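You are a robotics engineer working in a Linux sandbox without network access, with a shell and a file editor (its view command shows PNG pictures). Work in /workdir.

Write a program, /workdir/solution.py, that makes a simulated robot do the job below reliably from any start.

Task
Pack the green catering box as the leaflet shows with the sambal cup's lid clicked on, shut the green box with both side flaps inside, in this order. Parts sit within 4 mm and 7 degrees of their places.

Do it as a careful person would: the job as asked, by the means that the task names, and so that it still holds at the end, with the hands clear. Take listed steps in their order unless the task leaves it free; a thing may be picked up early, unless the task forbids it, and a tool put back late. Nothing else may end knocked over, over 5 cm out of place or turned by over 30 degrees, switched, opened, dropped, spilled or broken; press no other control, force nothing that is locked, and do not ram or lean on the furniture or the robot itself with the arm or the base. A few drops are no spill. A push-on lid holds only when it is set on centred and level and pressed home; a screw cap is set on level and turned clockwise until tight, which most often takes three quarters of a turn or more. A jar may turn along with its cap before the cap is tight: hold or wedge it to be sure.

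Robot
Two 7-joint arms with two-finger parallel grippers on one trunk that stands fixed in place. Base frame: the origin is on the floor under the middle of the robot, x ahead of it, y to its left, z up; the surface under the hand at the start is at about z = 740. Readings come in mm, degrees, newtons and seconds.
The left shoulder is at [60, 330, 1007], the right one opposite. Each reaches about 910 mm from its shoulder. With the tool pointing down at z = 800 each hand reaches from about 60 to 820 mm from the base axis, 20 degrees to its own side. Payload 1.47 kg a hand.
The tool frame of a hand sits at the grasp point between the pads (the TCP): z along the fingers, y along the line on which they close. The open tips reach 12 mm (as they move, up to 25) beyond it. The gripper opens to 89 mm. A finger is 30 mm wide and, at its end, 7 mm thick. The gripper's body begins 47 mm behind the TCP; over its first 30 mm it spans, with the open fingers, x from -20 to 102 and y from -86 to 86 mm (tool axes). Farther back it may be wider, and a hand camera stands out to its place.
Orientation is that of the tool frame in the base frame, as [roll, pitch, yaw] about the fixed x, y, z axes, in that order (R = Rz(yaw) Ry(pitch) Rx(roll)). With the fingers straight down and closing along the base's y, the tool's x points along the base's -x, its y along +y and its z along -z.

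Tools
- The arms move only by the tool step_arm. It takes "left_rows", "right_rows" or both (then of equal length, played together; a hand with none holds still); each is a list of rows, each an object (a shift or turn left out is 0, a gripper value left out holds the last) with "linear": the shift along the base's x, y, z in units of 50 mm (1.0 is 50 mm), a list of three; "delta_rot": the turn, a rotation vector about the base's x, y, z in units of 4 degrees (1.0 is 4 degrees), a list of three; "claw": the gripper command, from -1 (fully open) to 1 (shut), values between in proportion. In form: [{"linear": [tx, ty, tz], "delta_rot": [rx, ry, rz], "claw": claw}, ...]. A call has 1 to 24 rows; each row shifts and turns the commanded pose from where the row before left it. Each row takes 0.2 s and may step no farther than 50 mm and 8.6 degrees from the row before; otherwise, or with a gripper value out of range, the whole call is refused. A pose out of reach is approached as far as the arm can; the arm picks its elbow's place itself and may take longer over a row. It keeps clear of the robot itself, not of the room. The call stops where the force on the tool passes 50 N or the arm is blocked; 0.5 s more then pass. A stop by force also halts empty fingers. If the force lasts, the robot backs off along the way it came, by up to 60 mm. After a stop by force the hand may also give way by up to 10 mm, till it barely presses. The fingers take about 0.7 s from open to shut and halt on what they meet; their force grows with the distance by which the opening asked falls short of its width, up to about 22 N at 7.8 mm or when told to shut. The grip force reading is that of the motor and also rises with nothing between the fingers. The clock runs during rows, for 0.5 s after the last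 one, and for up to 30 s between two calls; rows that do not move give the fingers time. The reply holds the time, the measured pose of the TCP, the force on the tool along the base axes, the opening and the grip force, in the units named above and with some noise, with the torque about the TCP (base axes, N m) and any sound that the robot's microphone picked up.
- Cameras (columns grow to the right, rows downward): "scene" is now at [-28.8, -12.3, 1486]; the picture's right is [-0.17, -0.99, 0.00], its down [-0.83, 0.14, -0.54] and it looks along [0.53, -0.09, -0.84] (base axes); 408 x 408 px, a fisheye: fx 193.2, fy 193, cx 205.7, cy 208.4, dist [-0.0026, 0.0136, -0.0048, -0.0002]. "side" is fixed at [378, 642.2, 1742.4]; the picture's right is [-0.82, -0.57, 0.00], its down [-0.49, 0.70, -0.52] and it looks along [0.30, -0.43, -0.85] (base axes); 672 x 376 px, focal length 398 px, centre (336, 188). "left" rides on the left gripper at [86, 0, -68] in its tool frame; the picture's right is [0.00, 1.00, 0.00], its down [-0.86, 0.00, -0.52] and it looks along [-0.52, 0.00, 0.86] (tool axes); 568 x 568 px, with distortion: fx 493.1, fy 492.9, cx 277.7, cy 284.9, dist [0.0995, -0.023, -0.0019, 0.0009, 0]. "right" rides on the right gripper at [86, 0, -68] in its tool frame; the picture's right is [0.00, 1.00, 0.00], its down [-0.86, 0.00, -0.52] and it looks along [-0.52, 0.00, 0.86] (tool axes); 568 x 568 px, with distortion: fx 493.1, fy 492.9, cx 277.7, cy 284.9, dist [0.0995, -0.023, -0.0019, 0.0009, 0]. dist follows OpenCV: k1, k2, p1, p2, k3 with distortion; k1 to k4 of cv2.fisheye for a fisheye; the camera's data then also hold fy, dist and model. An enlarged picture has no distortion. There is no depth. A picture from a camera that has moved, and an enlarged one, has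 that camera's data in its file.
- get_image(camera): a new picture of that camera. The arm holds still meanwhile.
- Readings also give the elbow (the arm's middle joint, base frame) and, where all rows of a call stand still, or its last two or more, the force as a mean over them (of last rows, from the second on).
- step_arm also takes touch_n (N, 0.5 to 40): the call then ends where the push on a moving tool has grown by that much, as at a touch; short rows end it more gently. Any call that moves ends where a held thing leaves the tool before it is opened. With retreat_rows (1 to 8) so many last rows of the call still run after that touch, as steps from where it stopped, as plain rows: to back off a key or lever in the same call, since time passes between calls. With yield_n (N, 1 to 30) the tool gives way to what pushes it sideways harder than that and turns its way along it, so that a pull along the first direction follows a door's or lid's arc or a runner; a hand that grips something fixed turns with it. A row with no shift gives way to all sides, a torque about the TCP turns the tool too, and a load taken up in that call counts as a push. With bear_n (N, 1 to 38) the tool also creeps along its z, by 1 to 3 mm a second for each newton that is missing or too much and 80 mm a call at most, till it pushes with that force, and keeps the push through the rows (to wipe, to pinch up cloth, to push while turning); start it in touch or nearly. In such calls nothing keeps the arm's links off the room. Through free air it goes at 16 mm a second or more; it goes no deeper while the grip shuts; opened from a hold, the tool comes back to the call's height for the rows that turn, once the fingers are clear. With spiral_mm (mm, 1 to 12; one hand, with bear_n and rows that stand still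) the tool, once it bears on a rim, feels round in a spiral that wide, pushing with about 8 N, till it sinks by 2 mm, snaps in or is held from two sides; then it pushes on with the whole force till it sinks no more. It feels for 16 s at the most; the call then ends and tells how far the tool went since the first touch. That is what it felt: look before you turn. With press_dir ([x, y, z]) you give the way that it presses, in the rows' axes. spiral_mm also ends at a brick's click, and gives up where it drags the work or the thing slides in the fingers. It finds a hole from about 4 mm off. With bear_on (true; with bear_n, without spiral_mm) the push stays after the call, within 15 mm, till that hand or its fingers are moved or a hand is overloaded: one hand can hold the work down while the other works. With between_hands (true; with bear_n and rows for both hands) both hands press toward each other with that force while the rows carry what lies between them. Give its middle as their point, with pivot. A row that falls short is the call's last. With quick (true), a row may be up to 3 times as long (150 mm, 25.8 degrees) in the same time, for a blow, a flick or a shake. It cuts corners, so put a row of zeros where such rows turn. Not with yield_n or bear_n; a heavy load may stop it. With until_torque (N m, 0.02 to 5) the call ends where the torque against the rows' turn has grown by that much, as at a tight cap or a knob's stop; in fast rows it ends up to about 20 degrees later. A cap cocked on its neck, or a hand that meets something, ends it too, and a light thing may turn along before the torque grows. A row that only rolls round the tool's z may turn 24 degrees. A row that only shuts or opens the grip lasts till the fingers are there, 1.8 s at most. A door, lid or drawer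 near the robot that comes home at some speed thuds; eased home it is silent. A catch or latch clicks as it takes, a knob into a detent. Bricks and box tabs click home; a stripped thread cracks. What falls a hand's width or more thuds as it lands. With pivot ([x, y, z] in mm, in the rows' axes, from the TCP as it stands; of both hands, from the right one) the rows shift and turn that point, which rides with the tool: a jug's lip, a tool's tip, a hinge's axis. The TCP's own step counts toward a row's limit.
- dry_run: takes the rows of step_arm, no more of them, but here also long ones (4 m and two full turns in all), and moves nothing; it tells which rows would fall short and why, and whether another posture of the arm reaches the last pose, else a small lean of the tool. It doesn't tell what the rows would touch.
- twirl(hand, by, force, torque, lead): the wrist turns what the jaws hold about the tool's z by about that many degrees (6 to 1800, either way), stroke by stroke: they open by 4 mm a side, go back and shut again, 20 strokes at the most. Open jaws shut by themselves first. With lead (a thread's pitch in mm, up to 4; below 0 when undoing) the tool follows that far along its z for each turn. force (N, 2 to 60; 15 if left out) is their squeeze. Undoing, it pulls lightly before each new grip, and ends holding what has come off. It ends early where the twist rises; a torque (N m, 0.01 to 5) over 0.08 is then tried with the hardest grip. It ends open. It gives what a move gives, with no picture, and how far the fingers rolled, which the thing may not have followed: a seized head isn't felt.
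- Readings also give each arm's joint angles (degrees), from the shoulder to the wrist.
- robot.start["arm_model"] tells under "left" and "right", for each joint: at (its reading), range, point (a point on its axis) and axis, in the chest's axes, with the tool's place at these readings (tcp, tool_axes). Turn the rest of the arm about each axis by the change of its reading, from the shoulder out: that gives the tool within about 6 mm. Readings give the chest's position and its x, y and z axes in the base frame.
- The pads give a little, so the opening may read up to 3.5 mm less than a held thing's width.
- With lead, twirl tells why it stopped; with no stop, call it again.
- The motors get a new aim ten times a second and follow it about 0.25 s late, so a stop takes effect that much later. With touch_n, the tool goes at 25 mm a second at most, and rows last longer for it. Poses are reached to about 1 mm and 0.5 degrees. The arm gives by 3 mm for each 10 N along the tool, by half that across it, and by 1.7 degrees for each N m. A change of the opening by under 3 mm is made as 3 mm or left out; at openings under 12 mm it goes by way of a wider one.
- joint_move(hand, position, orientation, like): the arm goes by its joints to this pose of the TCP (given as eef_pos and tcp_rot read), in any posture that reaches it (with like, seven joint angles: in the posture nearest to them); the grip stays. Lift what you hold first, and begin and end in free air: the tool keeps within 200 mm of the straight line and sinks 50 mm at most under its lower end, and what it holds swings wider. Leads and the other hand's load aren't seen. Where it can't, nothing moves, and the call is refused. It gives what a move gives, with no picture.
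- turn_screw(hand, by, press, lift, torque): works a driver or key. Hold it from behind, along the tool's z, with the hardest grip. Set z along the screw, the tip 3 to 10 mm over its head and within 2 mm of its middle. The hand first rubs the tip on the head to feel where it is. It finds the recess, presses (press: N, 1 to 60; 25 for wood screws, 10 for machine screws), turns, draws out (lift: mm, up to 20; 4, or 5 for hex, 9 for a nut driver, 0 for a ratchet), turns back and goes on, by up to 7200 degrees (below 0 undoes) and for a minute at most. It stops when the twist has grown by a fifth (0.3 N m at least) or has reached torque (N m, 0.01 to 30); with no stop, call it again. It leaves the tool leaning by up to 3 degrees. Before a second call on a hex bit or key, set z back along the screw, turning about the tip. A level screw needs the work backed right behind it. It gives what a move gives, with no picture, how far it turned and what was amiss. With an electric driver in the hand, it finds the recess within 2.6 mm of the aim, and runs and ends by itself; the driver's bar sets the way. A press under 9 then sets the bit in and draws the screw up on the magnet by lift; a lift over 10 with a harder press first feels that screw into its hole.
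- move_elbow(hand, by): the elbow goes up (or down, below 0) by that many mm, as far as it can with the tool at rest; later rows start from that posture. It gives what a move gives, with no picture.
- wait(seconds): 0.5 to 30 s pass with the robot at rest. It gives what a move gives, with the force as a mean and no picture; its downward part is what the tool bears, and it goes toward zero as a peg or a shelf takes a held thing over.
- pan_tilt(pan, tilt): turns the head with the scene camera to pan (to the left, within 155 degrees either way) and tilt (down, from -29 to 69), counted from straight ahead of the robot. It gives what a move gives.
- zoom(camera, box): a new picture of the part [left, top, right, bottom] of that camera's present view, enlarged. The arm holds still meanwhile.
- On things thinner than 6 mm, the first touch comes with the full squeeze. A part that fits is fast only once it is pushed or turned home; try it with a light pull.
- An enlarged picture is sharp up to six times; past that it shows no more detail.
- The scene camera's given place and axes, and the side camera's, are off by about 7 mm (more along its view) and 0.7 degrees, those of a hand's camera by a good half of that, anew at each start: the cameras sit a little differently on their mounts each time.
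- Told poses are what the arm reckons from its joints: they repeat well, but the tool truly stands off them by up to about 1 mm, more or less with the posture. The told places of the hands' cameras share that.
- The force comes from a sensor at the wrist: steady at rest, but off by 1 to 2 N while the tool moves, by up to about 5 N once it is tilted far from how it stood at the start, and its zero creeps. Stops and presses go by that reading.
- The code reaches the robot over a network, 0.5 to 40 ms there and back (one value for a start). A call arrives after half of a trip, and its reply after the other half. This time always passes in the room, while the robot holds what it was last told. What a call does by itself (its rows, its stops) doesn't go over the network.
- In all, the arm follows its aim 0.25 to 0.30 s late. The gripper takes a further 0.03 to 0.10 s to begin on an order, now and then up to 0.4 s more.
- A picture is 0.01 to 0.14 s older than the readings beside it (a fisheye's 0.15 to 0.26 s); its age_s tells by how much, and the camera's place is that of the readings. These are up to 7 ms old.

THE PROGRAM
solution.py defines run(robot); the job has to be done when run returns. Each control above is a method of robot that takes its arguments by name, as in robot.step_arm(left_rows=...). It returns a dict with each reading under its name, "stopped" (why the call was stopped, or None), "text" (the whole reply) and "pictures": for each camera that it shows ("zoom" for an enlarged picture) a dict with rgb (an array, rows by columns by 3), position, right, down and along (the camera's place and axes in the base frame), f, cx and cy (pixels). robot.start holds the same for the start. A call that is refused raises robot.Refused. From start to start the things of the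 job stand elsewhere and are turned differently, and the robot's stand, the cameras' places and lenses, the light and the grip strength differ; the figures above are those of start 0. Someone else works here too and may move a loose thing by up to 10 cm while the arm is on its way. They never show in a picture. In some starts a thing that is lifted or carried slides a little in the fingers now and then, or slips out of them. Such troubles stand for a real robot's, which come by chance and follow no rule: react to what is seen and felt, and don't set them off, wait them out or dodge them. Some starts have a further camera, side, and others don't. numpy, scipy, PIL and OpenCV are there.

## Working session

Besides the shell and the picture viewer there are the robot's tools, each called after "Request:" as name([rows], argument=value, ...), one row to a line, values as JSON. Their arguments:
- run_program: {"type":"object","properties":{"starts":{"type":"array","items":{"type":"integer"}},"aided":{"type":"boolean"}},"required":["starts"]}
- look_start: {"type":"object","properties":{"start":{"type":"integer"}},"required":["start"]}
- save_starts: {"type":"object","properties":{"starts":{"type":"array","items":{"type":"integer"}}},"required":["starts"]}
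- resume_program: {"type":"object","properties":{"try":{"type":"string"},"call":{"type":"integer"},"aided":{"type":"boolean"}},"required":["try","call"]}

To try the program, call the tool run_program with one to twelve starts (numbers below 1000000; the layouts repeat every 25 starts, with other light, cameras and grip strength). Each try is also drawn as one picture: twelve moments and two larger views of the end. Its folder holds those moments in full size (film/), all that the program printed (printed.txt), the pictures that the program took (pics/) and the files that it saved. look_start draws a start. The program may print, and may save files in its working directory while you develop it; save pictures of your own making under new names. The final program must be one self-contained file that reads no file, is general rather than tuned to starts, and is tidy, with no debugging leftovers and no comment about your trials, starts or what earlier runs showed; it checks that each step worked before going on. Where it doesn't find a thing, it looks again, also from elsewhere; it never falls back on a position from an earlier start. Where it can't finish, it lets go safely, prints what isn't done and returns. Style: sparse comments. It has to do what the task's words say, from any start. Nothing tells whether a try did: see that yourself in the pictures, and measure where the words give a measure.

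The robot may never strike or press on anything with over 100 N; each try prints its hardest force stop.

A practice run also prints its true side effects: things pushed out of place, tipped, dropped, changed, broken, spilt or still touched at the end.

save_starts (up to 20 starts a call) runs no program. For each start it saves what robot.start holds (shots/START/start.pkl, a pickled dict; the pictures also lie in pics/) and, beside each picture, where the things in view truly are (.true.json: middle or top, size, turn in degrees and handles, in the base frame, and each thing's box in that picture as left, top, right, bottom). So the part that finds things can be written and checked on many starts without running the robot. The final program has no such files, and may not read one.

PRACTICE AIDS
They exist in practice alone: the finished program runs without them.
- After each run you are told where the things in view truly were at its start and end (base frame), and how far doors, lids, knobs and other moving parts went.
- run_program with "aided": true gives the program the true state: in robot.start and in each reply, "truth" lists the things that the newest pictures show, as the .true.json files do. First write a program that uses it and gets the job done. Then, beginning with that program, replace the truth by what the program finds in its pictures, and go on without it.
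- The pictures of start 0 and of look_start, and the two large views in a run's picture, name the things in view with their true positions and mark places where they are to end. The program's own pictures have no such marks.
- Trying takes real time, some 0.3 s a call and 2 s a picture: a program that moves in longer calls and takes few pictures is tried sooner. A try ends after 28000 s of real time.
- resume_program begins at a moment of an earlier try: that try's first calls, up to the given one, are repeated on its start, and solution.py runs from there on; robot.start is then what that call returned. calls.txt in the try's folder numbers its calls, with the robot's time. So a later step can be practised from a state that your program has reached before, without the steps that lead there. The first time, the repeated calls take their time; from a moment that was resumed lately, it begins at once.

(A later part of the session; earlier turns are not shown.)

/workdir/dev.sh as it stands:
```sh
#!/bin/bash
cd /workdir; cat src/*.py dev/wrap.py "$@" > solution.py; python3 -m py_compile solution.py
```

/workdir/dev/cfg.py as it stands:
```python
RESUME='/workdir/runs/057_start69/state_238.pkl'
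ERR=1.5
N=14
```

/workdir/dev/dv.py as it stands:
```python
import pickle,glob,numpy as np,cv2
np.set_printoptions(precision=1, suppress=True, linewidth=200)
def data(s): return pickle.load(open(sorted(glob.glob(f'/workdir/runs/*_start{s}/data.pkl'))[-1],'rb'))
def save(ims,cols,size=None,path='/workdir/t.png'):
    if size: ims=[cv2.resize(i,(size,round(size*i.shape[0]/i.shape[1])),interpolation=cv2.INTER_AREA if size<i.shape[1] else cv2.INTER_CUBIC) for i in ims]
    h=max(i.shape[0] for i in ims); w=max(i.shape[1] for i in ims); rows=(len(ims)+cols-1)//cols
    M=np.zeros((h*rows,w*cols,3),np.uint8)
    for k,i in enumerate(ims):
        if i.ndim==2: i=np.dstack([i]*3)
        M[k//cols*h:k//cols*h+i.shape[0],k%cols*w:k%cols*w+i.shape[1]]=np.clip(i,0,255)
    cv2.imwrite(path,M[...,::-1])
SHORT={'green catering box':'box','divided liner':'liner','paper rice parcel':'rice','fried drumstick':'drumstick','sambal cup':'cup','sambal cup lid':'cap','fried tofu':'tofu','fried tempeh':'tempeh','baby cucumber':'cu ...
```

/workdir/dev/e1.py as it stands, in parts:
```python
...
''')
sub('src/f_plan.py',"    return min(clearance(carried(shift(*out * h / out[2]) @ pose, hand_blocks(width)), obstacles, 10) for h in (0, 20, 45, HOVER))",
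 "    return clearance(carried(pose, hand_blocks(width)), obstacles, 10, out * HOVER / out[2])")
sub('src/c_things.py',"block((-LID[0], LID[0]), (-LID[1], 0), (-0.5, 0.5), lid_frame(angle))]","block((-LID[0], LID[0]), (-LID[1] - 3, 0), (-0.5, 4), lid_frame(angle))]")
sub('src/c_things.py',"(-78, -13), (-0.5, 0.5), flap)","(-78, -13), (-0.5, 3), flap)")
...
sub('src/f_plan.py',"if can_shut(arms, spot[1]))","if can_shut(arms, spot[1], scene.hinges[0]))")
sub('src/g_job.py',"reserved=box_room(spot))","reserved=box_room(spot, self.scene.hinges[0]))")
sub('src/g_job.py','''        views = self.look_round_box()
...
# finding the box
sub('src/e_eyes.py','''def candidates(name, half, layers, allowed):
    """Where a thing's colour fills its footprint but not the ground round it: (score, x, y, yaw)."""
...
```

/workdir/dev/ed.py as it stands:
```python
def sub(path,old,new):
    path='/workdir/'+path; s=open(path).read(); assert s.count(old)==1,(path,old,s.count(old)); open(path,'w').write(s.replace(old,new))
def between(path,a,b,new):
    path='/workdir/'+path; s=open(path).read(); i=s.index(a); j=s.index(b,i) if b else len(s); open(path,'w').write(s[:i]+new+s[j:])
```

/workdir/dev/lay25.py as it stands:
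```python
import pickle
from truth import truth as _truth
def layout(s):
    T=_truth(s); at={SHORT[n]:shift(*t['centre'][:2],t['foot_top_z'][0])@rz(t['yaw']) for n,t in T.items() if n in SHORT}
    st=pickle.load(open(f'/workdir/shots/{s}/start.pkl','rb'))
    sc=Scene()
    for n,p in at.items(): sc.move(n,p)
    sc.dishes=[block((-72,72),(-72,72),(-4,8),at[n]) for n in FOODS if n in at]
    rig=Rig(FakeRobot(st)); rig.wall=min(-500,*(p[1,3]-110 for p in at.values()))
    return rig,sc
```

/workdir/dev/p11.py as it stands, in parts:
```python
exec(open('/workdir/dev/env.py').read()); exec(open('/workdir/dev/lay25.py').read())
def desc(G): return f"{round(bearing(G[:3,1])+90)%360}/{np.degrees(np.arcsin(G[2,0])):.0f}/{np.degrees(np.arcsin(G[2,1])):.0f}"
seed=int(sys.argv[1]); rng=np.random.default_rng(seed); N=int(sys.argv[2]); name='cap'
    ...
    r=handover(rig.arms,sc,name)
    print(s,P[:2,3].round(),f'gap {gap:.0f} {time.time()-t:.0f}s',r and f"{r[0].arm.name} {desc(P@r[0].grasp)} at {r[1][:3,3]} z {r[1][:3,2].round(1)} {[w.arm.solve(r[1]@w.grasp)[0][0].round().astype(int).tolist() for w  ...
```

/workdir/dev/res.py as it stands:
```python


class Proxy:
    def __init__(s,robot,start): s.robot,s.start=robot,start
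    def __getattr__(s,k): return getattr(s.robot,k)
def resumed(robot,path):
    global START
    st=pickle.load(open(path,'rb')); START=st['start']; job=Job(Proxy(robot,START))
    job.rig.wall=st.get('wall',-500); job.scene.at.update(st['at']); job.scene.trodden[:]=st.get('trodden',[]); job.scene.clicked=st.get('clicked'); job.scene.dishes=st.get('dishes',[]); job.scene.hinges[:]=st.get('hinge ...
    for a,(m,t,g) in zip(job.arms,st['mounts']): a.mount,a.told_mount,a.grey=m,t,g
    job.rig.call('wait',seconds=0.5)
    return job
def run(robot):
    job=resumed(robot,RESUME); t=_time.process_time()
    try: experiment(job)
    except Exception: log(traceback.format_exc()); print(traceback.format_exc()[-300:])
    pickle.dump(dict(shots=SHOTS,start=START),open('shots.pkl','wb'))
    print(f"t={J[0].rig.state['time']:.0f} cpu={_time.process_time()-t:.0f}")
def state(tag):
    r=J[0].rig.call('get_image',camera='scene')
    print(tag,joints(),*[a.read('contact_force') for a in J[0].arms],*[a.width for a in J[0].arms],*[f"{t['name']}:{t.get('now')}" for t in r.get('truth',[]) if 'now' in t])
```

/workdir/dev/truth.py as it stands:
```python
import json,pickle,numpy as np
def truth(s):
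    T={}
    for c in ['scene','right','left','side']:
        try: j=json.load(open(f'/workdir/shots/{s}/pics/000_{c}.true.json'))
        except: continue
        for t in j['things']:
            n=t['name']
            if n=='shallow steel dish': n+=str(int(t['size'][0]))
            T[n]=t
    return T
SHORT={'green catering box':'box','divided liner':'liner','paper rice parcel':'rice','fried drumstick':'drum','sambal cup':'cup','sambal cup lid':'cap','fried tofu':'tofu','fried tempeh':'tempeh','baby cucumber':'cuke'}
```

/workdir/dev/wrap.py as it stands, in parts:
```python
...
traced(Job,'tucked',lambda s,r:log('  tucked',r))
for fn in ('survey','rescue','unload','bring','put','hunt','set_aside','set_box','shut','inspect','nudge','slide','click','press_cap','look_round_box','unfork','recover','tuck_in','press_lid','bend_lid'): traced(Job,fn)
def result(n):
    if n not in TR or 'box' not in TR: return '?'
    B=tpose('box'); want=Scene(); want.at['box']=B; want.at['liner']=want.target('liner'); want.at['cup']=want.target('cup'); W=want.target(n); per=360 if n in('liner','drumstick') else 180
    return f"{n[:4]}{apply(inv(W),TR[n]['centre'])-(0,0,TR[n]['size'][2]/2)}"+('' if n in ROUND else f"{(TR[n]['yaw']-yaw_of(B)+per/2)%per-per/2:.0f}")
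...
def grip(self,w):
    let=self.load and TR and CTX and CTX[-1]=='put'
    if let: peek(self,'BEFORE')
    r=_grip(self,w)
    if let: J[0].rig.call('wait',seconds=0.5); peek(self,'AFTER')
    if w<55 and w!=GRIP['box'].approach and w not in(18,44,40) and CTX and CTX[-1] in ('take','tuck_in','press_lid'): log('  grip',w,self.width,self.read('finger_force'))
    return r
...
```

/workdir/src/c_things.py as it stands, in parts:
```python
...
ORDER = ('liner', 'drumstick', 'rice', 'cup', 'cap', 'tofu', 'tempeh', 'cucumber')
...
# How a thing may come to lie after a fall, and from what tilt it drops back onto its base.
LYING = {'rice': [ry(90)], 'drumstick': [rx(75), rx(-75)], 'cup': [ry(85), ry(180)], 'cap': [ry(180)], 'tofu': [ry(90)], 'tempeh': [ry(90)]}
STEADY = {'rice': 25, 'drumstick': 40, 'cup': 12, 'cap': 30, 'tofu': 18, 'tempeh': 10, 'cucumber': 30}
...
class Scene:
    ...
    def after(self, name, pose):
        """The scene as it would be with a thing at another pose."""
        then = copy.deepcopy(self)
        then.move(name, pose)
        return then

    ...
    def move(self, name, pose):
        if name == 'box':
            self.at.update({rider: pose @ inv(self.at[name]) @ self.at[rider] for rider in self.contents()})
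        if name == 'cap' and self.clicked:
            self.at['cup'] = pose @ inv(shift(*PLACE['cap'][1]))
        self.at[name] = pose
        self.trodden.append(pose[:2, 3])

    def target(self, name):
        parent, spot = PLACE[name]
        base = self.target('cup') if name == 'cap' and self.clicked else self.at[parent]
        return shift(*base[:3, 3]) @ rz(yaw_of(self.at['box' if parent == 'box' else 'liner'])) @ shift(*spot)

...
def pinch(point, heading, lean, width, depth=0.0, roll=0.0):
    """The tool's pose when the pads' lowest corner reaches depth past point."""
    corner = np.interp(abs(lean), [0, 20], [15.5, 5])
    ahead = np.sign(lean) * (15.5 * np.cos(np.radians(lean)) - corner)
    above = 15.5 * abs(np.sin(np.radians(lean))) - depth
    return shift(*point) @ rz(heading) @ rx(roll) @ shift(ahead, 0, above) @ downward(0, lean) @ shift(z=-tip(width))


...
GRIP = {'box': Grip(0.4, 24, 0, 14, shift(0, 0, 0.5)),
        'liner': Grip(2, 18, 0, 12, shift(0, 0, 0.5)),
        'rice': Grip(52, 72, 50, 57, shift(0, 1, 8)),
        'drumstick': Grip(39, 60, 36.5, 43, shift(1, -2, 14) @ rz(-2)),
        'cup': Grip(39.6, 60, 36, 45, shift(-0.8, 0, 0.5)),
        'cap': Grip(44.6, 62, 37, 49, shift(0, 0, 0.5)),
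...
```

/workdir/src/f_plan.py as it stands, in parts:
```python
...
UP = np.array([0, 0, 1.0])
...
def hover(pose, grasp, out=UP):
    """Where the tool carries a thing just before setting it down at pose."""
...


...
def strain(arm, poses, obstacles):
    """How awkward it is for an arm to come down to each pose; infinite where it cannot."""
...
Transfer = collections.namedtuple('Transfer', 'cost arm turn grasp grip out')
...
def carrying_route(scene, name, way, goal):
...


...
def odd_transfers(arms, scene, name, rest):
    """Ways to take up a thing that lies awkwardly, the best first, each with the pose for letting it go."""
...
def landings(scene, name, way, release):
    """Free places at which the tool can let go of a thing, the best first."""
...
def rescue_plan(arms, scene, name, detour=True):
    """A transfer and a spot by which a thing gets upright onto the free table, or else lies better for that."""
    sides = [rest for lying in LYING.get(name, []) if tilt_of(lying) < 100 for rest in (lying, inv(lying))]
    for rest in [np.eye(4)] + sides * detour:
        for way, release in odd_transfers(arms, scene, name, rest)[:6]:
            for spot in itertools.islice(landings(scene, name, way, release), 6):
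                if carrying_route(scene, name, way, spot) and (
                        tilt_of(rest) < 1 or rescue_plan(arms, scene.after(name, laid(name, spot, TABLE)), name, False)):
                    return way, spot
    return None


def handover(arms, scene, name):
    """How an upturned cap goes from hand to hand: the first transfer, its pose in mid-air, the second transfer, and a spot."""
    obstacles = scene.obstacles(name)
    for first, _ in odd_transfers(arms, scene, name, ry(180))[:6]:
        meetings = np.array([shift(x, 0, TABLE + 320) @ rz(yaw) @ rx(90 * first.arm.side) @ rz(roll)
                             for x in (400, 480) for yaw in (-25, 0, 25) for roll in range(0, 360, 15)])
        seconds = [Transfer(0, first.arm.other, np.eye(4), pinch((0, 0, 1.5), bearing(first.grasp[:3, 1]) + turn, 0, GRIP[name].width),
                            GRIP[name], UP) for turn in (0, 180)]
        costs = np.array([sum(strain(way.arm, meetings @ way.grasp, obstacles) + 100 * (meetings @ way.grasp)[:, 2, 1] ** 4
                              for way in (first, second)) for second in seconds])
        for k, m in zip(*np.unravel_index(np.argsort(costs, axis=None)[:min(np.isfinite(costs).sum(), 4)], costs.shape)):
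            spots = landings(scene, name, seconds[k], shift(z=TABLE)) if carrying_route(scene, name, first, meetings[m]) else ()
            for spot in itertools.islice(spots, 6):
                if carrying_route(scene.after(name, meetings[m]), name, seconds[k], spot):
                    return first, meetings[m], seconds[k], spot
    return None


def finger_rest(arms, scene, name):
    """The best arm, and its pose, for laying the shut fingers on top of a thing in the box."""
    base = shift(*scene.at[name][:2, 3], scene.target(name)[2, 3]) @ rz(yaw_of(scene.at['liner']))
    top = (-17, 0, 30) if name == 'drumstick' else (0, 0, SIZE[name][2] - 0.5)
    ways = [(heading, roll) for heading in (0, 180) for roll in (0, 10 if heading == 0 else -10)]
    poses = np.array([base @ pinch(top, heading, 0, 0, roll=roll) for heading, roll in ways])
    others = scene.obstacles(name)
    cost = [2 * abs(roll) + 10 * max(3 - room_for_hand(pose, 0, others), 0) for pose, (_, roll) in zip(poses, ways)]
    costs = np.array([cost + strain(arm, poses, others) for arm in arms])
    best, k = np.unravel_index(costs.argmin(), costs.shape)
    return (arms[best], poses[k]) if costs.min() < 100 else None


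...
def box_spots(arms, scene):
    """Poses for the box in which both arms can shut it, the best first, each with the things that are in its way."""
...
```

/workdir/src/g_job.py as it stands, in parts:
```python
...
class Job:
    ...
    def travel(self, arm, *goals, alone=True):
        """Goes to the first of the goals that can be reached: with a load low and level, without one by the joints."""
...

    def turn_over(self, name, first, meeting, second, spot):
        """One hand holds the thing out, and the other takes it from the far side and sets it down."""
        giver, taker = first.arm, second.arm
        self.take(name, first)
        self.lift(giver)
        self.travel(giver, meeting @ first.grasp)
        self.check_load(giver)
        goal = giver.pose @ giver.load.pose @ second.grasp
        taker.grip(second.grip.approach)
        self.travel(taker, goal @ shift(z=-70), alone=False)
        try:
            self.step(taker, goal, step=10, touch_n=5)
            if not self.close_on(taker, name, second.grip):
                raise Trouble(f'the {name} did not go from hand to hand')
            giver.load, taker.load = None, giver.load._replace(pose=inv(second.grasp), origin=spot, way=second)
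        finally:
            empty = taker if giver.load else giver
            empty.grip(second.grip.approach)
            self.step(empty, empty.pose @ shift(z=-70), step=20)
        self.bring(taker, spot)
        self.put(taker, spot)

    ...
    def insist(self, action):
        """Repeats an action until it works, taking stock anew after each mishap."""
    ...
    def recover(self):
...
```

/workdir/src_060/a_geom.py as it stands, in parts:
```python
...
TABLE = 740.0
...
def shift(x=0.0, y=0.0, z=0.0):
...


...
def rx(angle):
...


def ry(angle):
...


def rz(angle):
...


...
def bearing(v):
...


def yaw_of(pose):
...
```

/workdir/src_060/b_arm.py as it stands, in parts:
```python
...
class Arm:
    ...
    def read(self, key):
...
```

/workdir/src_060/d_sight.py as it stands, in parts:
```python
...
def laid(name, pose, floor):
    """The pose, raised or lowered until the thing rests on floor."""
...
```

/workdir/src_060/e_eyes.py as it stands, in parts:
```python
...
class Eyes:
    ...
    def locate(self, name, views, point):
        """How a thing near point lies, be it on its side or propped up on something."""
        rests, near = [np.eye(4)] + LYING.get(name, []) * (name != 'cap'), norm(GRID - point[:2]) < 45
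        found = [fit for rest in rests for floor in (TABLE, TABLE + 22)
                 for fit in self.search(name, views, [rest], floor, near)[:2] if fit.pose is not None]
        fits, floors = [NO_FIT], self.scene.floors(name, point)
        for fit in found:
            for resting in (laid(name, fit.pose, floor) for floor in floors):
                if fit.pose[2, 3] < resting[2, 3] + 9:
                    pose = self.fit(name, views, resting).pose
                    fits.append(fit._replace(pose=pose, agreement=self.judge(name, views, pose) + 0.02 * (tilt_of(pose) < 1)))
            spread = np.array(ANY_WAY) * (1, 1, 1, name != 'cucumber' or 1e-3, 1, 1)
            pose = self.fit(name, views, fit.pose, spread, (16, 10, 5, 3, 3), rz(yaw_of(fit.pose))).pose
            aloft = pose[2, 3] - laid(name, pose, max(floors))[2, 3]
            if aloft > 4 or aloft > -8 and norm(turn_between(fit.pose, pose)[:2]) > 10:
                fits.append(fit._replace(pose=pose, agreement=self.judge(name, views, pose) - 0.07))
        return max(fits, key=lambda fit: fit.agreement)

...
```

```bash
cd /workdir; cat > /tmp/e.py <<'EOF'
exec(open('dev/ed.py').read())
between('src/f_plan.py','def handover(','def finger_rest(','''def handover(arms, scene, name):
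    """How an upturned cap goes from hand to hand: the first transfer, its pose in mid-air, the second transfer, and a spot."""
    obstacles, grip = scene.obstacles(name), GRIP[name]
    for first, _ in odd_transfers(arms, scene, name, ry(180))[:8]:
        taker, heading = first.arm.other, bearing(first.grasp[:3, 1])
        seconds = [Transfer(0, taker, np.eye(4), pinch((0, 0, 1.5), heading + turn, 0, grip.width), grip, UP) for turn in (0, 180)]
        meetings = np.array([shift(x, 0, TABLE + 320) @ rz(yaw) @ rx(-90 * taker.side) @ rz(roll)
                             for x in (400, 480) for yaw in (-25, 0, 25) for roll in range(0, 360, 15)])
        costs = np.array([sum(strain(way.arm, meetings @ way.grasp, obstacles) + 100 * (meetings @ way.grasp)[:, 2, 1] ** 4
                              for way in (first, second)) for second in seconds])
        for k, m in zip(*np.unravel_index(np.argsort(costs, axis=None)[:2], costs.shape)):
            if np.isfinite(costs[k, m]) and carrying_route(scene, name, first, meetings[m]):
                for spot in landings(scene.after(name, shift(450, 250 * taker.side, TABLE)), name, seconds[k], shift(z=TABLE)):
                    return first, meetings[m], seconds[k], spot
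    return None


''')
sub('src/c_things.py'," 'cap': [ry(180)],","")
sub('src/e_eyes.py',"LYING.get(name, []) * (name != 'cap')","LYING.get(name, [])")
EOF
python3 /tmp/e.py; sed -i 's/spot {r\[3\]\[:2,3\]}"/spot {r[3][:2,3]} {bool(carrying_route(sc.after(name,r[1]),name,r[2],r[3]))}"/' dev/p11.py
export OMP_NUM_THREADS=1 OPENBLAS_NUM_THREADS=1; ./dev.sh; timeout 300 python3 dev/p11.py 1 8 & timeout 300 python3 dev/p11.py 2 8; wait
```

```text
20 [ 514. -274.] gap 80 2s right 351/0/0 at [ 480.    0. 1060.] z [0.4 0.9 0. ] [[22, -12, 0, 146, 127, 58, -10], [7, 24, 0, 104, 79, 104, -84]] spot [480. 240.] True
6 [589. -61.] gap 35 6s right 336/-30/0 at [ 400.    0. 1060.] z [0.4 0.9 0. ] [[20, -22, 0, 144, 83, 60, -67], [8, 10, 0, 122, 79, 102, 1]] spot [480. 240.] True
16 [ 468. -205.] gap 47 3s right 53/-0/0 at [ 480.    0. 1060.] z [0.4 0.9 0. ] [[22, -12, 0, 146, 127, 58, -10], [7, 24, 0, 104, 79, 104, -84]] spot [480. 240.] True
11 [636.  -2.] gap 50 16s right 303/-38/0 at [ 400.    0. 1060.] z [0.4 0.9 0. ] [[19, -18, 0, 138, 73, 65, -61], [9, 10, 0, 122, 79, 102, 1]] spot [480. 240.] True
12 [ 593. -335.] gap 80 2s right 344/0/0 at [ 480.    0. 1060.] z [0.4 0.9 0. ] [[22, -12, 0, 146, 127, 58, -10], [7, 24, 0, 104, 79, 104, -84]] spot [480. 240.] True
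16 [ 583. -201.] gap 43 10s None
11 [714. -22.] gap 80 24s right 280/-30/0 at [ 400.    0. 1060.] z [0.4 0.9 0. ] [[20, -22, 0, 144, 83, 60, -67], [9, 10, 0, 122, 79, 102, 1]] spot [480. 240.] True
19 [ 480. -156.] gap 35 3s right 71/0/0 at [ 480.    0. 1060.] z [0.4 0.9 0. ] [[22, -12, 0, 146, 127, 58, -10], [7, 24, 0, 104, 79, 104, -84]] spot [480. 240.] True
12 [360. -83.] gap 17 2s right 15/0/0 at [ 480.    0. 1060.] z [0.4 0.9 0. ] [[22, -12, 0, 146, 127, 58, -10], [7, 24, 0, 104, 79, 104, -84]] spot [480. 240.] True
12 [ 568. -257.] gap 80 3s right 357/-0/0 at [ 480.    0. 1060.] z [0.4 0.9 0. ] [[22, -12, 0, 146, 127, 58, -10], [7, 24, 0, 104, 79, 104, -84]] spot [480. 240.] True
13 [657.  14.] gap 80 36s None
17 [531. -66.] gap 5 7s right 342/-38/0 at [ 400.    0. 1060.] z [0.4 0.9 0. ] [[19, -18, 0, 138, 73, 65, -61], [9, 10, 0, 122, 79, 102, 1]] spot [480. 240.] True
9 [ 457. -233.] gap 66 3s right 7/0/0 at [ 480.    0. 1060.] z [0.4 0.9 0. ] [[22, -12, 0, 146, 127, 58, -10], [7, 24, 0, 104, 79, 104, -84]] spot [480. 240.] True
10 [535. -28.] gap 14 20s right 329/-38/0 at [ 400.    0. 1060.] z [0.4 0.9 0. ] [[19, -18, 0, 138, 73, 65, -61], [8, 10, 0, 122, 79, 102, 1]] spot [480. 240.] True
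4 [498. -67.] gap 11 6s right 0/-38/0 at [ 400.    0. 1060.] z [0.4 0.9 0. ] [[19, -18, 0, 138, 73, 65, -61], [8, 10, 0, 122, 79, 102, 1]] spot [420. 240.] True
15 [ 417. -193.] gap 37 3s right 51/0/0 at [ 480.    0. 1060.] z [0.4 0.9 0. ] [[22, -12, 0, 146, 127, 58, -10], [7, 24, 0, 104, 79, 104, -84]] spot [480. 240.] True
```

```bash
cd /workdir; cat > dev/p12.py <<'EOF'
exec(open('/workdir/dev/env.py').read()); exec(open('/workdir/dev/lay25.py').read())
def desc(G): return f"{round(bearing(G[:3,1])+90)%360}/{np.degrees(np.arcsin(G[2,0])):.0f}/{np.degrees(np.arcsin(G[2,1])):.0f}"
name='cap'
for s,xy in ((16,(583,-201)),(13,(657,14))):
    rig,sc=layout(s)
    pose=next(p for p,w in box_spots(rig.arms,sc) if not w or w==['liner']); sc.move('box',pose)
    for n in ORDER[:ORDER.index(name)]: sc.move(n,sc.target(n))
    P=laid(name,shift(*xy)@ry(180),TABLE); sc.move(name,P); print('box',pose[:2,3],yaw_of(pose))
    ws=odd_transfers(rig.arms,sc,name,ry(180)); print(len(ws),[(w.arm.name[0],round(w.cost),desc(P@w.grasp),w.out.round(1)) for w,_ in ws[:8]])
    for w,_ in ws[:3]:
        for M in (shift(480,0,1060)@rz(-25)@rx(90*w.arm.side),):
            print([ (r,bool(carrying_route(sc,name,w,M@rz(r)))) for r in range(0,360,30) if np.isfinite(strain(w.arm,(M@rz(r)@w.grasp)[None],sc.obstacles(name))[0])])
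EOF
export OMP_NUM_THREADS=1 OPENBLAS_NUM_THREADS=1; timeout 300 python3 dev/p12.py
```

```text
box [498. -35.] -89.99999999999999
66 [('r', 28, '285/-30/-0', array([0., 0., 1.])), ('r', 29, '270/-30/-0', array([0., 0., 1.])), ('r', 30, '300/-30/0', array([0., 0., 1.])), ('r', 30, '285/-30/-0', array([0., 0., 1.])), ('r', 30, '255/-30/-0', array([0., 0., 1.])), ('r', 30, '300/-30/0', array([0., 0., 1.])), ('r', 31, '270/-30/-0', array([0., 0., 1.])), ('r', 32, '255/-30/-0', array([0., 0., 1.]))]
[(0, False), (30, False), (60, False), (90, False), (120, False), (150, False), (180, False), (210, False)]
[(0, False), (30, False), (60, False), (90, False), (120, False), (150, False), (180, False)]
[(30, False), (60, False), (90, False), (120, False), (150, False), (180, False), (210, False)]
box [434.  35.] -75.0
194 [('l', 8, '0/0/0', array([0., 0., 1.])), ('l', 8, '315/0/0', array([0., 0., 1.])), ('l', 8, '330/0/0', array([0., 0., 1.])), ('l', 8, '30/0/0', array([0., 0., 1.])), ('l', 8, '300/0/0', array([0., 0., 1.])), ('l', 8, '345/0/0', array([0., 0., 1.])), ('l', 8, '15/0/0', array([0., 0., 1.])), ('l', 8, '285/0/0', array([0., 0., 1.]))]
[(30, False), (60, False), (90, False), (120, False), (150, False), (180, False), (210, False), (240, False), (270, False), (300, False)]
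[(0, False), (30, False), (60, False), (90, False), (120, False), (150, False), (180, False), (210, False), (240, False), (330, False)]
[(0, False), (30, False), (60, False), (90, False), (120, False), (150, False), (180, False), (210, False), (240, False), (270, False)]
```

```bash
cd /workdir; cat > /tmp/e.py <<'EOF'
exec(open('dev/ed.py').read())
between('src/f_plan.py','def handover(','def finger_rest(','''def handover(arms, scene, name):
    """How an upturned cap goes from hand to hand: the first transfer, the poses it passes, the second transfer, and a spot."""
    def own_side(way, release):
        return next(landings(scene.after(name, shift(450, 250 * way.arm.side, TABLE)), name, way, release), None)

    obstacles, grip = scene.obstacles(name), GRIP[name]
    for first, release in odd_transfers(arms, scene, name, ry(180))[:24:3]:
        taker, heading, stage = first.arm.other, bearing(first.grasp[:3, 1]), own_side(first, release)
        seconds = [Transfer(0, taker, np.eye(4), pinch((0, 0, 1.5), heading + turn, 0, grip.width), grip, UP) for turn in (0, 180)]
        meetings = np.array([shift(x, 0, TABLE + 320) @ rz(yaw) @ rx(-90 * taker.side) @ rz(roll)
                             for x in (400, 480) for yaw in (-25, 0, 25) for roll in range(0, 360, 15)])
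        costs = np.array([sum(strain(way.arm, meetings @ way.grasp, obstacles) + 100 * (meetings @ way.grasp)[:, 2, 1] ** 4
                              for way in (first, second)) for second in seconds])
        k, m = np.unravel_index(costs.argmin(), costs.shape)
        spot = own_side(seconds[k], shift(z=TABLE))
        if (np.isfinite(costs[k, m]) and stage is not None and spot is not None and carrying_route(scene, name, first, stage)
                and carrying_route(scene.after(name, stage), name, first._replace(out=UP), meetings[m])):
            return first, (stage, meetings[m]), seconds[k], spot
    return None


''')
sub('src/g_job.py',"first, meeting, second, spot):","first, passed, second, spot):")
sub('src/g_job.py',"""        self.travel(giver, meeting @ first.grasp)
""","""        for pose in passed:
            self.travel(giver, hover(pose, first.grasp))
""")
EOF
python3 /tmp/e.py; sed -i 's/r\[1\]\[/r[1][1][/g; s/r\[1\]@/r[1][1]@/; s/name,r\[1\])/name,r[1][1])/' dev/p11.py
export OMP_NUM_THREADS=1 OPENBLAS_NUM_THREADS=1; ./dev.sh; (timeout 400 python3 dev/p11.py 1 12 & timeout 400 python3 dev/p11.py 2 12; wait) | cut -c1-170
```

```text
11 [636.  -2.] gap 50 3s left 63/-38/0 at [ 400.    0. 1060.] z [ 0.4 -0.9  0. ] [[19, -18, 0, 138, 73, 65, -61], [8, 10, 0, 122, 79, 102, 1]] spot [ 480. -240.] True
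20 [ 514. -274.] gap 80 3s right 351/0/0 at [ 480.    0. 1060.] z [0.4 0.9 0. ] [[22, -12, 0, 146, 127, 58, -10], [7, 24, 0, 104, 79, 104, -84]] spot [480. 240.] True
12 [ 593. -335.] gap 80 2s right 344/0/0 at [ 480.    0. 1060.] z [0.4 0.9 0. ] [[22, -12, 0, 146, 127, 58, -10], [7, 24, 0, 104, 79, 104, -84]] spot [480. 240.] True
6 [589. -61.] gap 35 2s right 336/-30/0 at [ 400.    0. 1060.] z [0.4 0.9 0. ] [[20, -22, 0, 144, 83, 60, -67], [8, 10, 0, 122, 79, 102, 1]] spot [480. 240.] True
11 [714. -22.] gap 80 1s right 100/20/0 at [ 480.    0. 1060.] z [0. 1. 0.] [[19, -10, 0, 137, 99, 55, 8], [9, 4, 0, 131, 96, 84, -90]] spot [480. 240.] True
16 [ 468. -205.] gap 47 3s right 53/-0/0 at [ 480.    0. 1060.] z [0.4 0.9 0. ] [[22, -12, 0, 146, 127, 58, -10], [7, 24, 0, 104, 79, 104, -84]] spot [480. 240.] True
19 [ 480. -156.] gap 35 3s right 71/0/0 at [ 480.    0. 1060.] z [0.4 0.9 0. ] [[22, -12, 0, 146, 127, 58, -10], [7, 24, 0, 104, 79, 104, -84]] spot [480. 240.] True
16 [ 583. -201.] gap 43 2s right 284/-30/-0 at [ 400.    0. 1060.] z [0.4 0.9 0. ] [[20, -22, 0, 144, 83, 60, -67], [8, 10, 0, 122, 79, 102, 1]] spot [480. 240.] True
12 [360. -83.] gap 17 3s right 15/0/0 at [ 480.    0. 1060.] z [0.4 0.9 0. ] [[22, -12, 0, 146, 127, 58, -10], [7, 24, 0, 104, 79, 104, -84]] spot [480. 240.] True
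13 [657.  14.] gap 80 2s left 4/0/0 at [ 480.    0. 1060.] z [ 0.4 -0.9  0. ] [[22, -12, 0, 146, 127, 58, -10], [7, 24, 0, 104, 79, 104, -84]] spot [ 420. -240.] True
12 [ 568. -257.] gap 80 3s right 357/-0/0 at [ 480.    0. 1060.] z [0.4 0.9 0. ] [[22, -12, 0, 146, 127, 58, -10], [7, 24, 0, 104, 79, 104, -84]] spot [480. 240.] True
17 [531. -66.] gap 5 2s right 342/-38/0 at [ 400.    0. 1060.] z [0.4 0.9 0. ] [[19, -18, 0, 138, 73, 65, -61], [9, 10, 0, 122, 79, 102, 1]] spot [480. 240.] True
10 [535. -28.] gap 14 3s right 359/-30/0 at [ 400.    0. 1060.] z [0.4 0.9 0. ] [[21, -21, 0, 144, 83, 60, -67], [8, 10, 0, 122, 79, 102, 1]] spot [480. 240.] True
9 [ 457. -233.] gap 66 3s right 7/0/0 at [ 480.    0. 1060.] z [0.4 0.9 0. ] [[22, -12, 0, 146, 127, 58, -10], [7, 24, 0, 104, 79, 104, -84]] spot [480. 240.] True
15 [ 417. -193.] gap 37 3s right 51/0/0 at [ 480.    0. 1060.] z [0.4 0.9 0. ] [[22, -12, 0, 146, 127, 58, -10], [7, 24, 0, 104, 79, 104, -84]] spot [480. 240.] True
4 [498. -67.] gap 11 3s right 0/-38/0 at [ 400.    0. 1060.] z [0.4 0.9 0. ] [[19, -18, 0, 138, 73, 65, -61], [8, 10, 0, 122, 79, 102, 1]] spot [420. 240.] True
1 [479. -94.] gap 9 3s right 262/-38/0 at [ 400.    0. 1060.] z [0.4 0.9 0. ] [[19, -18, 0, 138, 73, 65, -61], [8, 10, 0, 122, 79, 102, 1]] spot [480. 240.] True
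19 [ 525. -201.] gap 63 3s right 355/0/0 at [ 480.    0. 1060.] z [0.4 0.9 0. ] [[22, -12, 0, 146, 127, 58, -10], [7, 24, 0, 104, 79, 104, -84]] spot [480. 240.] True
21 [728. -30.] gap 80 2s right 62/20/0 at [ 480.    0. 1060.] z [0. 1. 0.] [[19, -10, 0, 137, 99, 55, 8], [9, 4, 0, 131, 96, 84, -89]] spot [480. 240.] True
14 [ 395. -302.] gap 80 3s right 353/-20/0 at [ 480.    0. 1060.] z [0.4 0.9 0. ] [[28, -10, 0, 154, 157, 71, 61], [7, 24, 0, 104, 79, 104, 6]] spot [480. 240.] True
22 [ 508. -162.] gap 38 3s right 272/-30/0 at [ 400.    0. 1060.] z [0.4 0.9 0. ] [[20, -22, 0, 144, 83, 60, -67], [8, 10, 0, 122, 79, 102, 1]] spot [480. 240.] True
8 [686. -66.] gap 80 2s right 357/0/0 at [ 480.    0. 1060.] z [0.4 0.9 0. ] [[22, -12, 0, 146, 127, 58, -10], [7, 24, 0, 104, 79, 104, -84]] spot [480. 240.] True
11 [631. -44.] gap 46 3s right 331/-20/-0 at [ 480.    0. 1060.] z [0.4 0.9 0. ] [[28, -10, 0, 154, 157, 71, 61], [7, 24, 0, 104, 79, 104, 6]] spot [480. 240.] True
3 [ 540. -185.] gap 67 3s right 28/0/0 at [ 480.    0. 1060.] z [0.4 0.9 0. ] [[22, -12, 0, 146, 127, 58, -10], [7, 24, 0, 104, 79, 104, -84]] spot [480. 240.] True
```

```bash
cd /workdir; sed -n '270,294p' runs/057_start71/calls.txt | cut -c1-110; cat > dev/x9.py <<'EOF'

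def experiment(job):
    WALL[0]=1200
    job.scene.at['cap']=shift(540,-248,TABLE); job.lost.append('cap'); job.recover()
    job.insist(functools.partial(job.pack,'cap')); print(result('cup'),result('cap'),job.scene.clicked)
EOF
echo "RESUME='/workdir/runs/057_start71/state_254.pkl'" > dev/cfg.py
sed -i "s/'bend_lid'): traced/'bend_lid','turn_over','lower'): traced/" dev/wrap.py; sed -i "s/let=self.load and TR and CTX and CTX\[-1\]=='put'/let=self.load and TR and CTX and CTX[-1]=='put'/" dev/wrap.py
./dev.sh dev/res.py dev/x9.py dev/cfg.py
```

```text
270 395.5 s step_arm
271 396.8 s joint_move
272 399.6 s step_arm
273 401.1 s wait
274 401.1 s get_image
275 401.1 s get_image
276 402.3 s step_arm
277 407.3 s joint_move
278 408.4 s step_arm
279 408.5 s get_image
280 410.5 s joint_move
281 410.6 s get_image
282 415.4 s joint_move
283 415.4 s get_image
284 416.3 s joint_move
285 416.3 s get_image
286 422.5 s joint_move
287 422.5 s get_image
288 424.1 s joint_move
289 424.1 s get_image
290 426.8 s joint_move
291 426.8 s get_image
292 431.3 s joint_move
293 431.3 s get_image
294 434.2 s joint_move
```

Request:
resume_program(try="057_start71", call=275, aided=true)

```text
start 71: the program ran to its end; ended at 576 s after 117 calls; force stops 0; side effects: none; picture: runs/061_start71/film.png
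truly, at the start (base frame, mm): green catering box middle [515.0, 53.0, 769.0], turned 12.0 degrees; divided liner middle [425.0, 328.0, 753.0], turned 134.0 degrees; paper rice parcel middle [706.0, 358.0, 764.0], turned -101.0 degrees; baby cucumber middle [654.0, -192.0, 756.0], turned -14.0 degrees; fried drumstick middle [685.0, 250.0, 760.0], turned -93.0 degrees; sambal cup middle [473.0, -127.0, 755.0], turned -158.0 degrees; fried tofu middle [650.0, -257.0, 758.0], turned -99.0 degrees; fried tempeh middle [646.0, -320.0, 760.0], turned -90.0 degrees; sambal cup lid middle [788.0, -87.0, 745.0], turned -73.0 degrees; box lid middle [496.0, 137.0, 865.0], turned to -8.1 degrees (shut 97.0, open 0.0); lid side flap middle [377.0, 109.0, 856.0], turned to -0.0 degrees (shut 101.0, open 0.0); lid side flap middle [617.0, 162.0, 856.0], turned to -0.0 degrees (shut 101.0, open 0.0); shallow steel dish middle [650.0, -257.0, 746.0], turned -94.0 degrees
truly, at the end (base frame, mm): green catering box middle [467.0, 34.0, 769.0], turned -90.0 degrees; divided liner middle [465.0, 35.0, 754.0], turned -91.0 degrees; paper rice parcel middle [482.0, 90.0, 763.0], turned 89.0 degrees; baby cucumber middle [654.0, -192.0, 756.0], turned -14.0 degrees; fried drumstick middle [499.0, 3.0, 760.0], turned -89.0 degrees; sambal cup middle [441.0, 35.0, 758.0], turned -38.0 degrees; fried tofu middle [650.0, -257.0, 758.0], turned -99.0 degrees; fried tempeh middle [646.0, -320.0, 760.0], turned -90.0 degrees; sambal cup lid middle [441.0, 35.0, 772.0], turned -177.0 degrees; box lid middle [555.0, 34.0, 864.0], turned to -10.0 degrees (shut 97.0, open 0.0); lid side flap middle [553.0, 157.0, 856.0], turned to -0.0 degrees (shut 101.0, open 0.0); lid side flap middle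 [552.0, -89.0, 856.0], turned to -0.0 degrees (shut 101.0, open 0.0); shallow steel dish middle [693.0, 294.0, 746.0], turned -101.0 degrees; shallow steel dish middle [650.0, -257.0, 746.0], turned -94.0 degrees
truly, parts that move: box lid turns from 97 (shut) to 0 (open) degrees: -8.1 at the start, -10 to -8.1 on the way, -10 at the end; lid side flap turns from 101 (shut) to 0 (open) degrees: -0 at the start, -0 to -0 on the way, -0 at the end; lid side flap turns from 101 (shut) to 0 (open) degrees: -0 at the start, -0 to -0 on the way, -0 at the end; lid side flap turns from 101 (shut) to 0 (open) degrees: -0 at the start, -0 to -0 on the way, -0 at the end; lid side flap turns from 101 (shut) to 0 (open) degrees: -0 at the start, -0 to -0 on the way, -0 at the end; lid side flap turns from 101 (shut) to 0 (open) degrees: -0 at the start, -0 to -0 on the way, -0 at the end; lid side flap turns from 101 (shut) to 0 (open) degrees: -0 at the start, -0 to -0 on the way, -0 at the end; lid side flap turns from 101 (shut) to 0 (open) degrees: -0 at the start, -0 to -0 on the way, -0 at the end
cup[-1.4 -1.5 -1.5] cap[-1.4 -1.5 -0.5] True
t=576 cpu=9
```

```bash
cd /workdir; grep -v "fit \(box\|rice\|drum\|liner\)" runs/061_start71/log.txt | cut -c1-200 | sed -n 1,70p; grep "turn_over" runs/061_start71/trace.txt | cut -c1-170 | head -30
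```

```text
[1 402] recover
[2 403] unload left
[2 403] unload right
[2 403] hunt cap
[7 410]   search cap 2 0.99 err [ 0.7  1.3 -0.5] 
[15 423]   LOCATE cap [2, 3, 4, 5] 1.00 tilt 0 true 180 err [0.8 1.6 0. ] in False
[15 423]   HOLLOW [47.7 65.7 25.8 29. ] 180
[15 423] inspect
[19 430]   fit cup [6, 7] 0.87 moved 0.1 err [-1.1  1.   1. ]  
[19 430] pack cap
[19 430] set_aside cap
[19 430] rescue cap
[19 430] turn_over cap
[19 430] take cap
[21 435]   fit cap [8] 0.98 moved 0.5 err [-1.4 -1.6  0. ]  
[24 437]   fit cap [9] 0.95 moved 0.7 err [-2.1 -1.7  0. ]  
[29 444]   fit cap [10] 0.80 moved 0.7 err [-1.5 -2.1  0. ]  
[30 445]   grip 37.0 44.8 26.9
[30 445]   took right 0/0 cost 8 width 44.8 force 26.9
[40 468] bring left
[46 479]   held 11 err [-0.5  0.4  1.4]  tilt 1 44.5 27.3 J3 8.7
[46 479]   fit cap [11] 0.93 moved 0.9 err [-0.5  0.2  0.5]  
[47 481] put left
[47 481] lower left
[49 483]   held 12 err [-0.  -0.9  0.5]  tilt 0 44.5 27.2 J3 7.6
[49 483]   BEFORE cap[-205.4   38.5  -27.5] tilt 0 box [466.0, 35.0, 769.0] -90.0 line[ 0.  -1.  -0.5]-1 lid -9.6 hand l 90/1
[52 485]   held 13 err [-0.  -0.9  0.5]  tilt 0 61.4 0.0 J3 7.6
[52 485]   AFTER cap[-205.4   38.5  -27.5] tilt 0 box [466.0, 35.0, 769.0] -90.0 line[ 0.  -1.  -0.5]-1 lid -9.6 hand l 90/1
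[53 487] hunt cap
[58 495]   search cap 2 0.91 err [0.4 1.2 1.7] 
[66 509]   LOCATE cap [16, 17, 18, 19] 0.98 tilt 0 true 0 err [-0.3 -0.7  0. ] in False
[66 509]   HOLLOW [7.3 7.  4.9 0. ] 0
[66 509] take cap
[68 513]   fit cap [20] 0.99 moved 1.4 err [-0.2  0.7  0. ]  
[71 516]   fit cap [21] 0.97 moved 0.8 err [-0.9  0.4  0. ]  
[74 520]   fit cap [22] 0.92 moved 0.5 err [-0.6 -0.  -0. ]  
[75 522]   grip 37 44.8 27.2
[75 522]   took left 120/0 cost 17 width 44.8 force 27.2
[75 522] bring left
[79 528]   held 23 err [-0.5 -0.4  0. ]  tilt 0 44.8 27.4 J3 0.3
[79 528]   fit cap [23] 0.89 moved 1.2 err [-0.7  0.6  0.8]  
[79 528]   fit cup [23] 0.91 moved 0.7 err [-1.1  0.3  1. ]  
[81 530]   held 24 err [-0.7 -0.2  0.9]  tilt 0 44.8 28.0 J3 0.4
[81 530]   fit cap [24] 0.89 moved 0.1 err [-0.7 -0.1  1. ]  
[84 533] put left
[84 533] click left
[92 543]   creep 1 True 7 [ 0.3 -0.4 -5.5] [ 0.2 -0.2  1.9] 
[102 556] TEXT step_arm heard: snap
[102 556]   creep 1.5 True 5 [ 0.5  0.1 -2.1] [ 0.3  0.9 11. ] snap
[105 560]   creep -2 True 3 [-0.1  0.2  0. ] [0.2 0.9 0.2] snap
[106 560]   held 25 err [ 0.3 -0.8  0. ]  tilt 0 44.8 27.3 J3 1.8
[106 560]   BEFORE cap[-1.4 -0.5 -0.5] tilt 0 box [466.0, 34.0, 769.0] -90.0 line[-1.  -1.  -0.5]-1 lid -10.0 hand l 120/0
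[109 562]   held 26 err [ 0.3 -0.8  0. ]  tilt 0 48.6 0.0 J3 1.8
[109 562]   AFTER cap[-1.4 -1.5 -0.5] tilt 0 box [467.0, 34.0, 769.0] -90.0 line[-1.  -2.  -0.5]-1 lid -10.0 hand l 120/0
[110 564] inspect
[117 576]   fit cap [27, 28] 0.90 moved 0.3 err [ 0.  -0.2 -0. ]  
[117 576]   ALL line[-1.  -2.  -0.5]-1 drum[ 0.1 -1.5 -0.5]1 rice[-0.2 -2.7 -1.5]-1 cup[-1.4 -1.5 -1.5] cap[-1.4 -1.5 -0.5]
[117 576]   RESULT cap[-1.4 -1.5 -0.5] believed [0.7 0. ] l[43,-15,1,145,-38,30,68] r[-6,-17,0,102,13,96,85]
20 turn_over/take joint 0 5.0s r [ 503.2 -252.6  941.9] [10, -18, 0, 153, 0, 13, 0] w89.0 g0.1 F[ 0.  -0.5  0.1]
22 turn_over/take step_ 1 1.2s r [ 503.2 -252.9  941.9] [10, -18, 0, 153, 0, 13, 0] w62.1 g0.1 F[ 0.2 -0.6  0.1]
23 turn_over/take joint 0 1.4s r [ 541.2 -246.4  828.5] [9, 15, 1, 123, 0, 42, 6] w62.1 g0.1 F[0.1 0.2 0. ]
25 turn_over/take step_ 3 1.2s r [ 542.1 -246.1  811.3] [9, 17, 1, 124, 0, 40, 6] w62.1 g0.1 F[ 0.3 -0.5  0.3]
26 turn_over/take step_ 7 2.7s r [ 541.5 -246.2  766.5] [9, 22, 1, 125, 0, 33, 6] w62.1 g0.0 F[0.2 0.  0.2]
27 turn_over/take step_ 3 1.2s r [ 542.8 -246.   766.5] [9, 23, 1, 124, 0, 34, 6] w62.1 g0.1 F[0.  0.  0.3]
28 turn_over/take step_ 3 1.1s r [ 541.8 -246.2  766.7] [9, 23, 1, 124, 0, 33, 6] w62.1 g0.0 F[0.3 0.  0.4]
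30 turn_over/take step_ 1 1.6s r [ 541.8 -246.2  766.7] [9, 23, 1, 124, 0, 33, 6] w44.8 g26.9 F[ 0.4 -0.1  0.2]
31 rescue/turn_over step_ 6 1.7s r [ 541.9 -246.1  828.9] [9, 15, 1, 123, 0, 42, 6] w44.8 g27.7 F[ 0.4 -0.4  0.2]
32 rescue/turn_over step_ 9 2.4s r [ 479.7 -239.6  827.6] [5, 5, 7, 136, -1, 38, -47] w44.8 g27.2 F[ 0.2 -0.3  0. ]
33 rescue/turn_over step_ 23 5.2s r [ 473.5  -14.8 1085.9] [7, -16, 15, 145, 126, 58, -4] w44.8 g26.7 F[ 0.2 -0.3 -0.6]
34 rescue/turn_over joint 0 1.1s r [ 473.7  -15.1 1086.1] [23, -15, 0, 145, 125, 55, -6] w44.8 g28.0 F[ 0.1 -0.3 -0.4]
35 rescue/turn_over step_ 1 0.9s l [ 430.   310.9 1167.1] [-6, -18, 0, 103, 13, 96, 85] w61.4 g0.2 F[0.7 0.2 0.1]
36 rescue/turn_over joint 0 4.0s l [ 521.1   86.2 1085.8] [-2, 27, 2, 96, 75, 111, -80] w61.4 g0.0 F[ 1.6  1.7 -0.2]
37 rescue/turn_over step_ 10 3.8s l [ 492.    21.9 1085.7] [3, 22, 5, 102, 78, 104, -81] w61.4 g0.0 F[1.7 1.7 0. ]
38 rescue/turn_over step_ 1 1.5s l [ 491.1   22.4 1086.5] [3, 22, 5, 102, 78, 104, -80] w44.5 g27.0 F[-0.2  3.4  2.7]
39 rescue/turn_over step_ 1 0.9s r [ 473.8  -15.  1086.1] [23, -15, 0, 145, 125, 55, -6] w61.4 g0.1 F[0.2 0.  0.2]
40 rescue/turn_over step_ 6 1.8s r [ 443.4  -78.1 1085.7] [19, -26, -6, 154, 115, 59, -1] w61.4 g0.0 F[ 0.2 -0.5 -0.4]
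41 turn_over/bring joint 0 2.8s r [ 430.  -311.7 1167.4] [-6, -17, 0, 102, 13, 96, 85] w61.4 g0.0 F[ 0.2 -0.3  0.3]
42 turn_over/bring step_ 13 3.2s l [485.4 155.2 933.2] [3, -15, 20, 149, 58, 18, -40] w44.5 g27.5 F[ 0.7 -0.4  1. ]
43 turn_over/bring joint 0 1.1s l [485.5 155.3 932.9] [23, -14, 0, 150, 49, 15, -34] w44.5 g27.5 F[ 1.  -0.7  1. ]
44 turn_over/bring step_ 9 2.3s l [480.1 239.7 837.6] [-7, 4, 19, 136, -2, 40, 44] w44.5 g27.4 F[ 0.  -0.5  0.3]
45 turn_over/bring joint 0 1.2s l [480.1 239.7 837.6] [3, 4, 9, 136, -1, 40, 43] w44.5 g27.3 F[ 0.4 -0.8  0.2]
47 turn_over/bring step_ 7 2.0s l [479.8 240.  787. ] [4, 11, 8, 138, -4, 31, 45] w44.5 g27.3 F[ 0.3 -0.7  0.6]
50 turn_over/put step_ 1 1.0s l [480.2 239.8 766.3] [4, 14, 8, 138, -5, 28, 46] w61.4 g0.0 F[ 0.3 -0.7  0.5]
51 turn_over/put wait 0 1.0s
53 turn_over/put step_ 7 2.0s l [479.6 239.6 838.4] [4, 4, 9, 136, -2, 40, 43] w61.4 g0.0 F[-0.1 -0.6  0. ]
```

View /workdir/runs/061_start71/film.png

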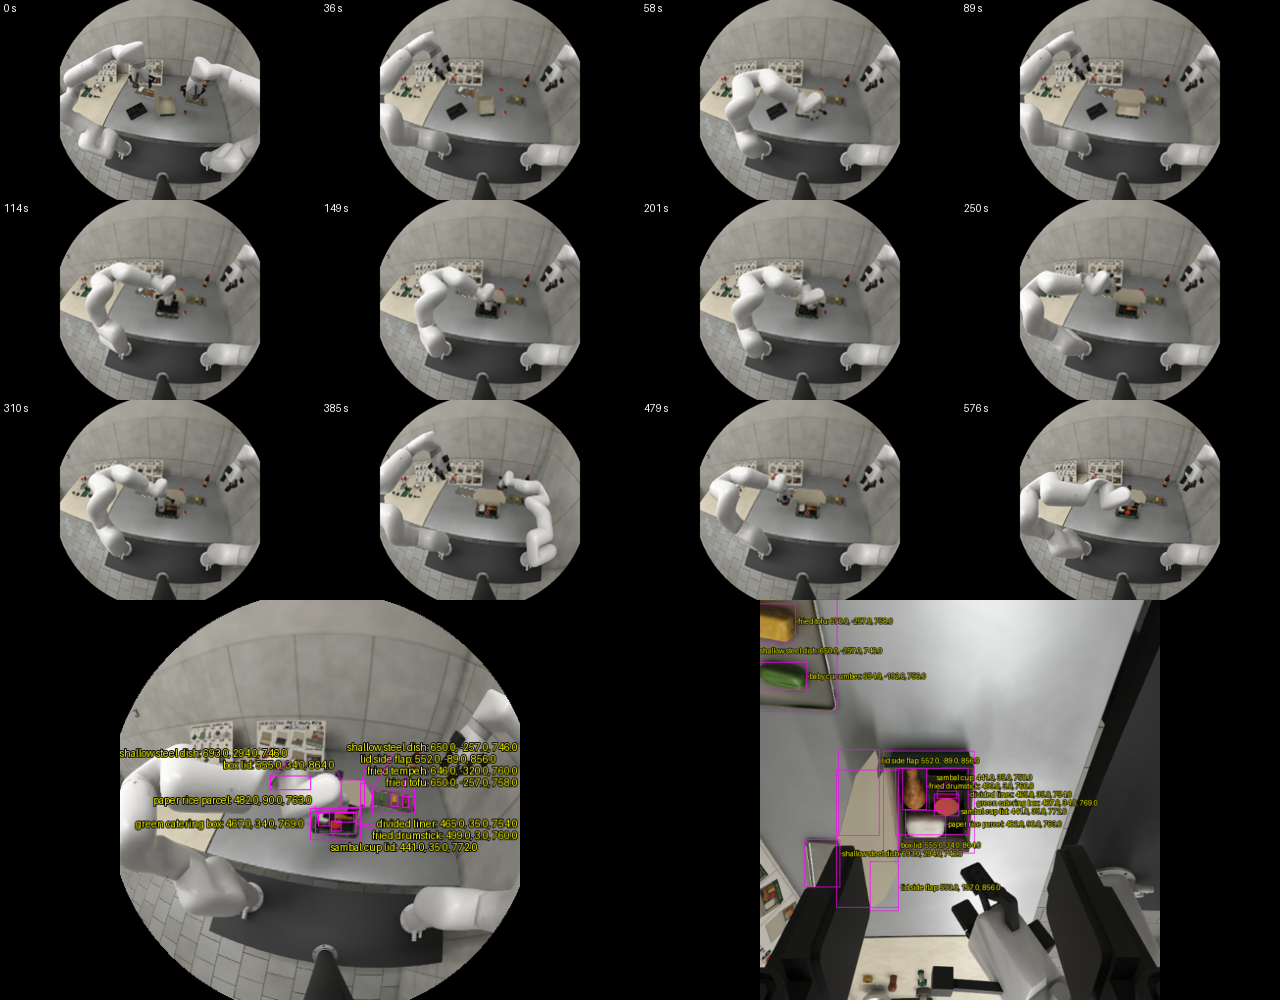

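```bash
cd /workdir; ./dev.sh; cp -r src src_062; cat dev/g.sh
```

```text
#!/bin/bash
# short digest of a run's logs
for d in /workdir/runs/$1_start${2:-*}; do echo "== ${d##*_start} $(( ($(stat -c %Y $d/log.txt)-$(stat -c %Y $d/solution.py))/60 ))min"
grep -E "LOCATE|HOLLOW|RESCUE|SLIP|NOWAY|TROUBLE in (pack|shut|set_box|recover)|MOVED|POSTURE|Error" $d/log.txt | grep -v "slipped out" | sed -E "s/\['pack', //; s/ from \[[^]]*\]//; s/ \[7[0-9.]*, [0-9.]*\] box.*//; s/ out \[.*//; s/\.0([], ])/\1/g; s/  +/ /g; s/^\[([0-9]+) [0-9]+\]/\1/" | cut -c1-130 | head -${N:-24}; done
```

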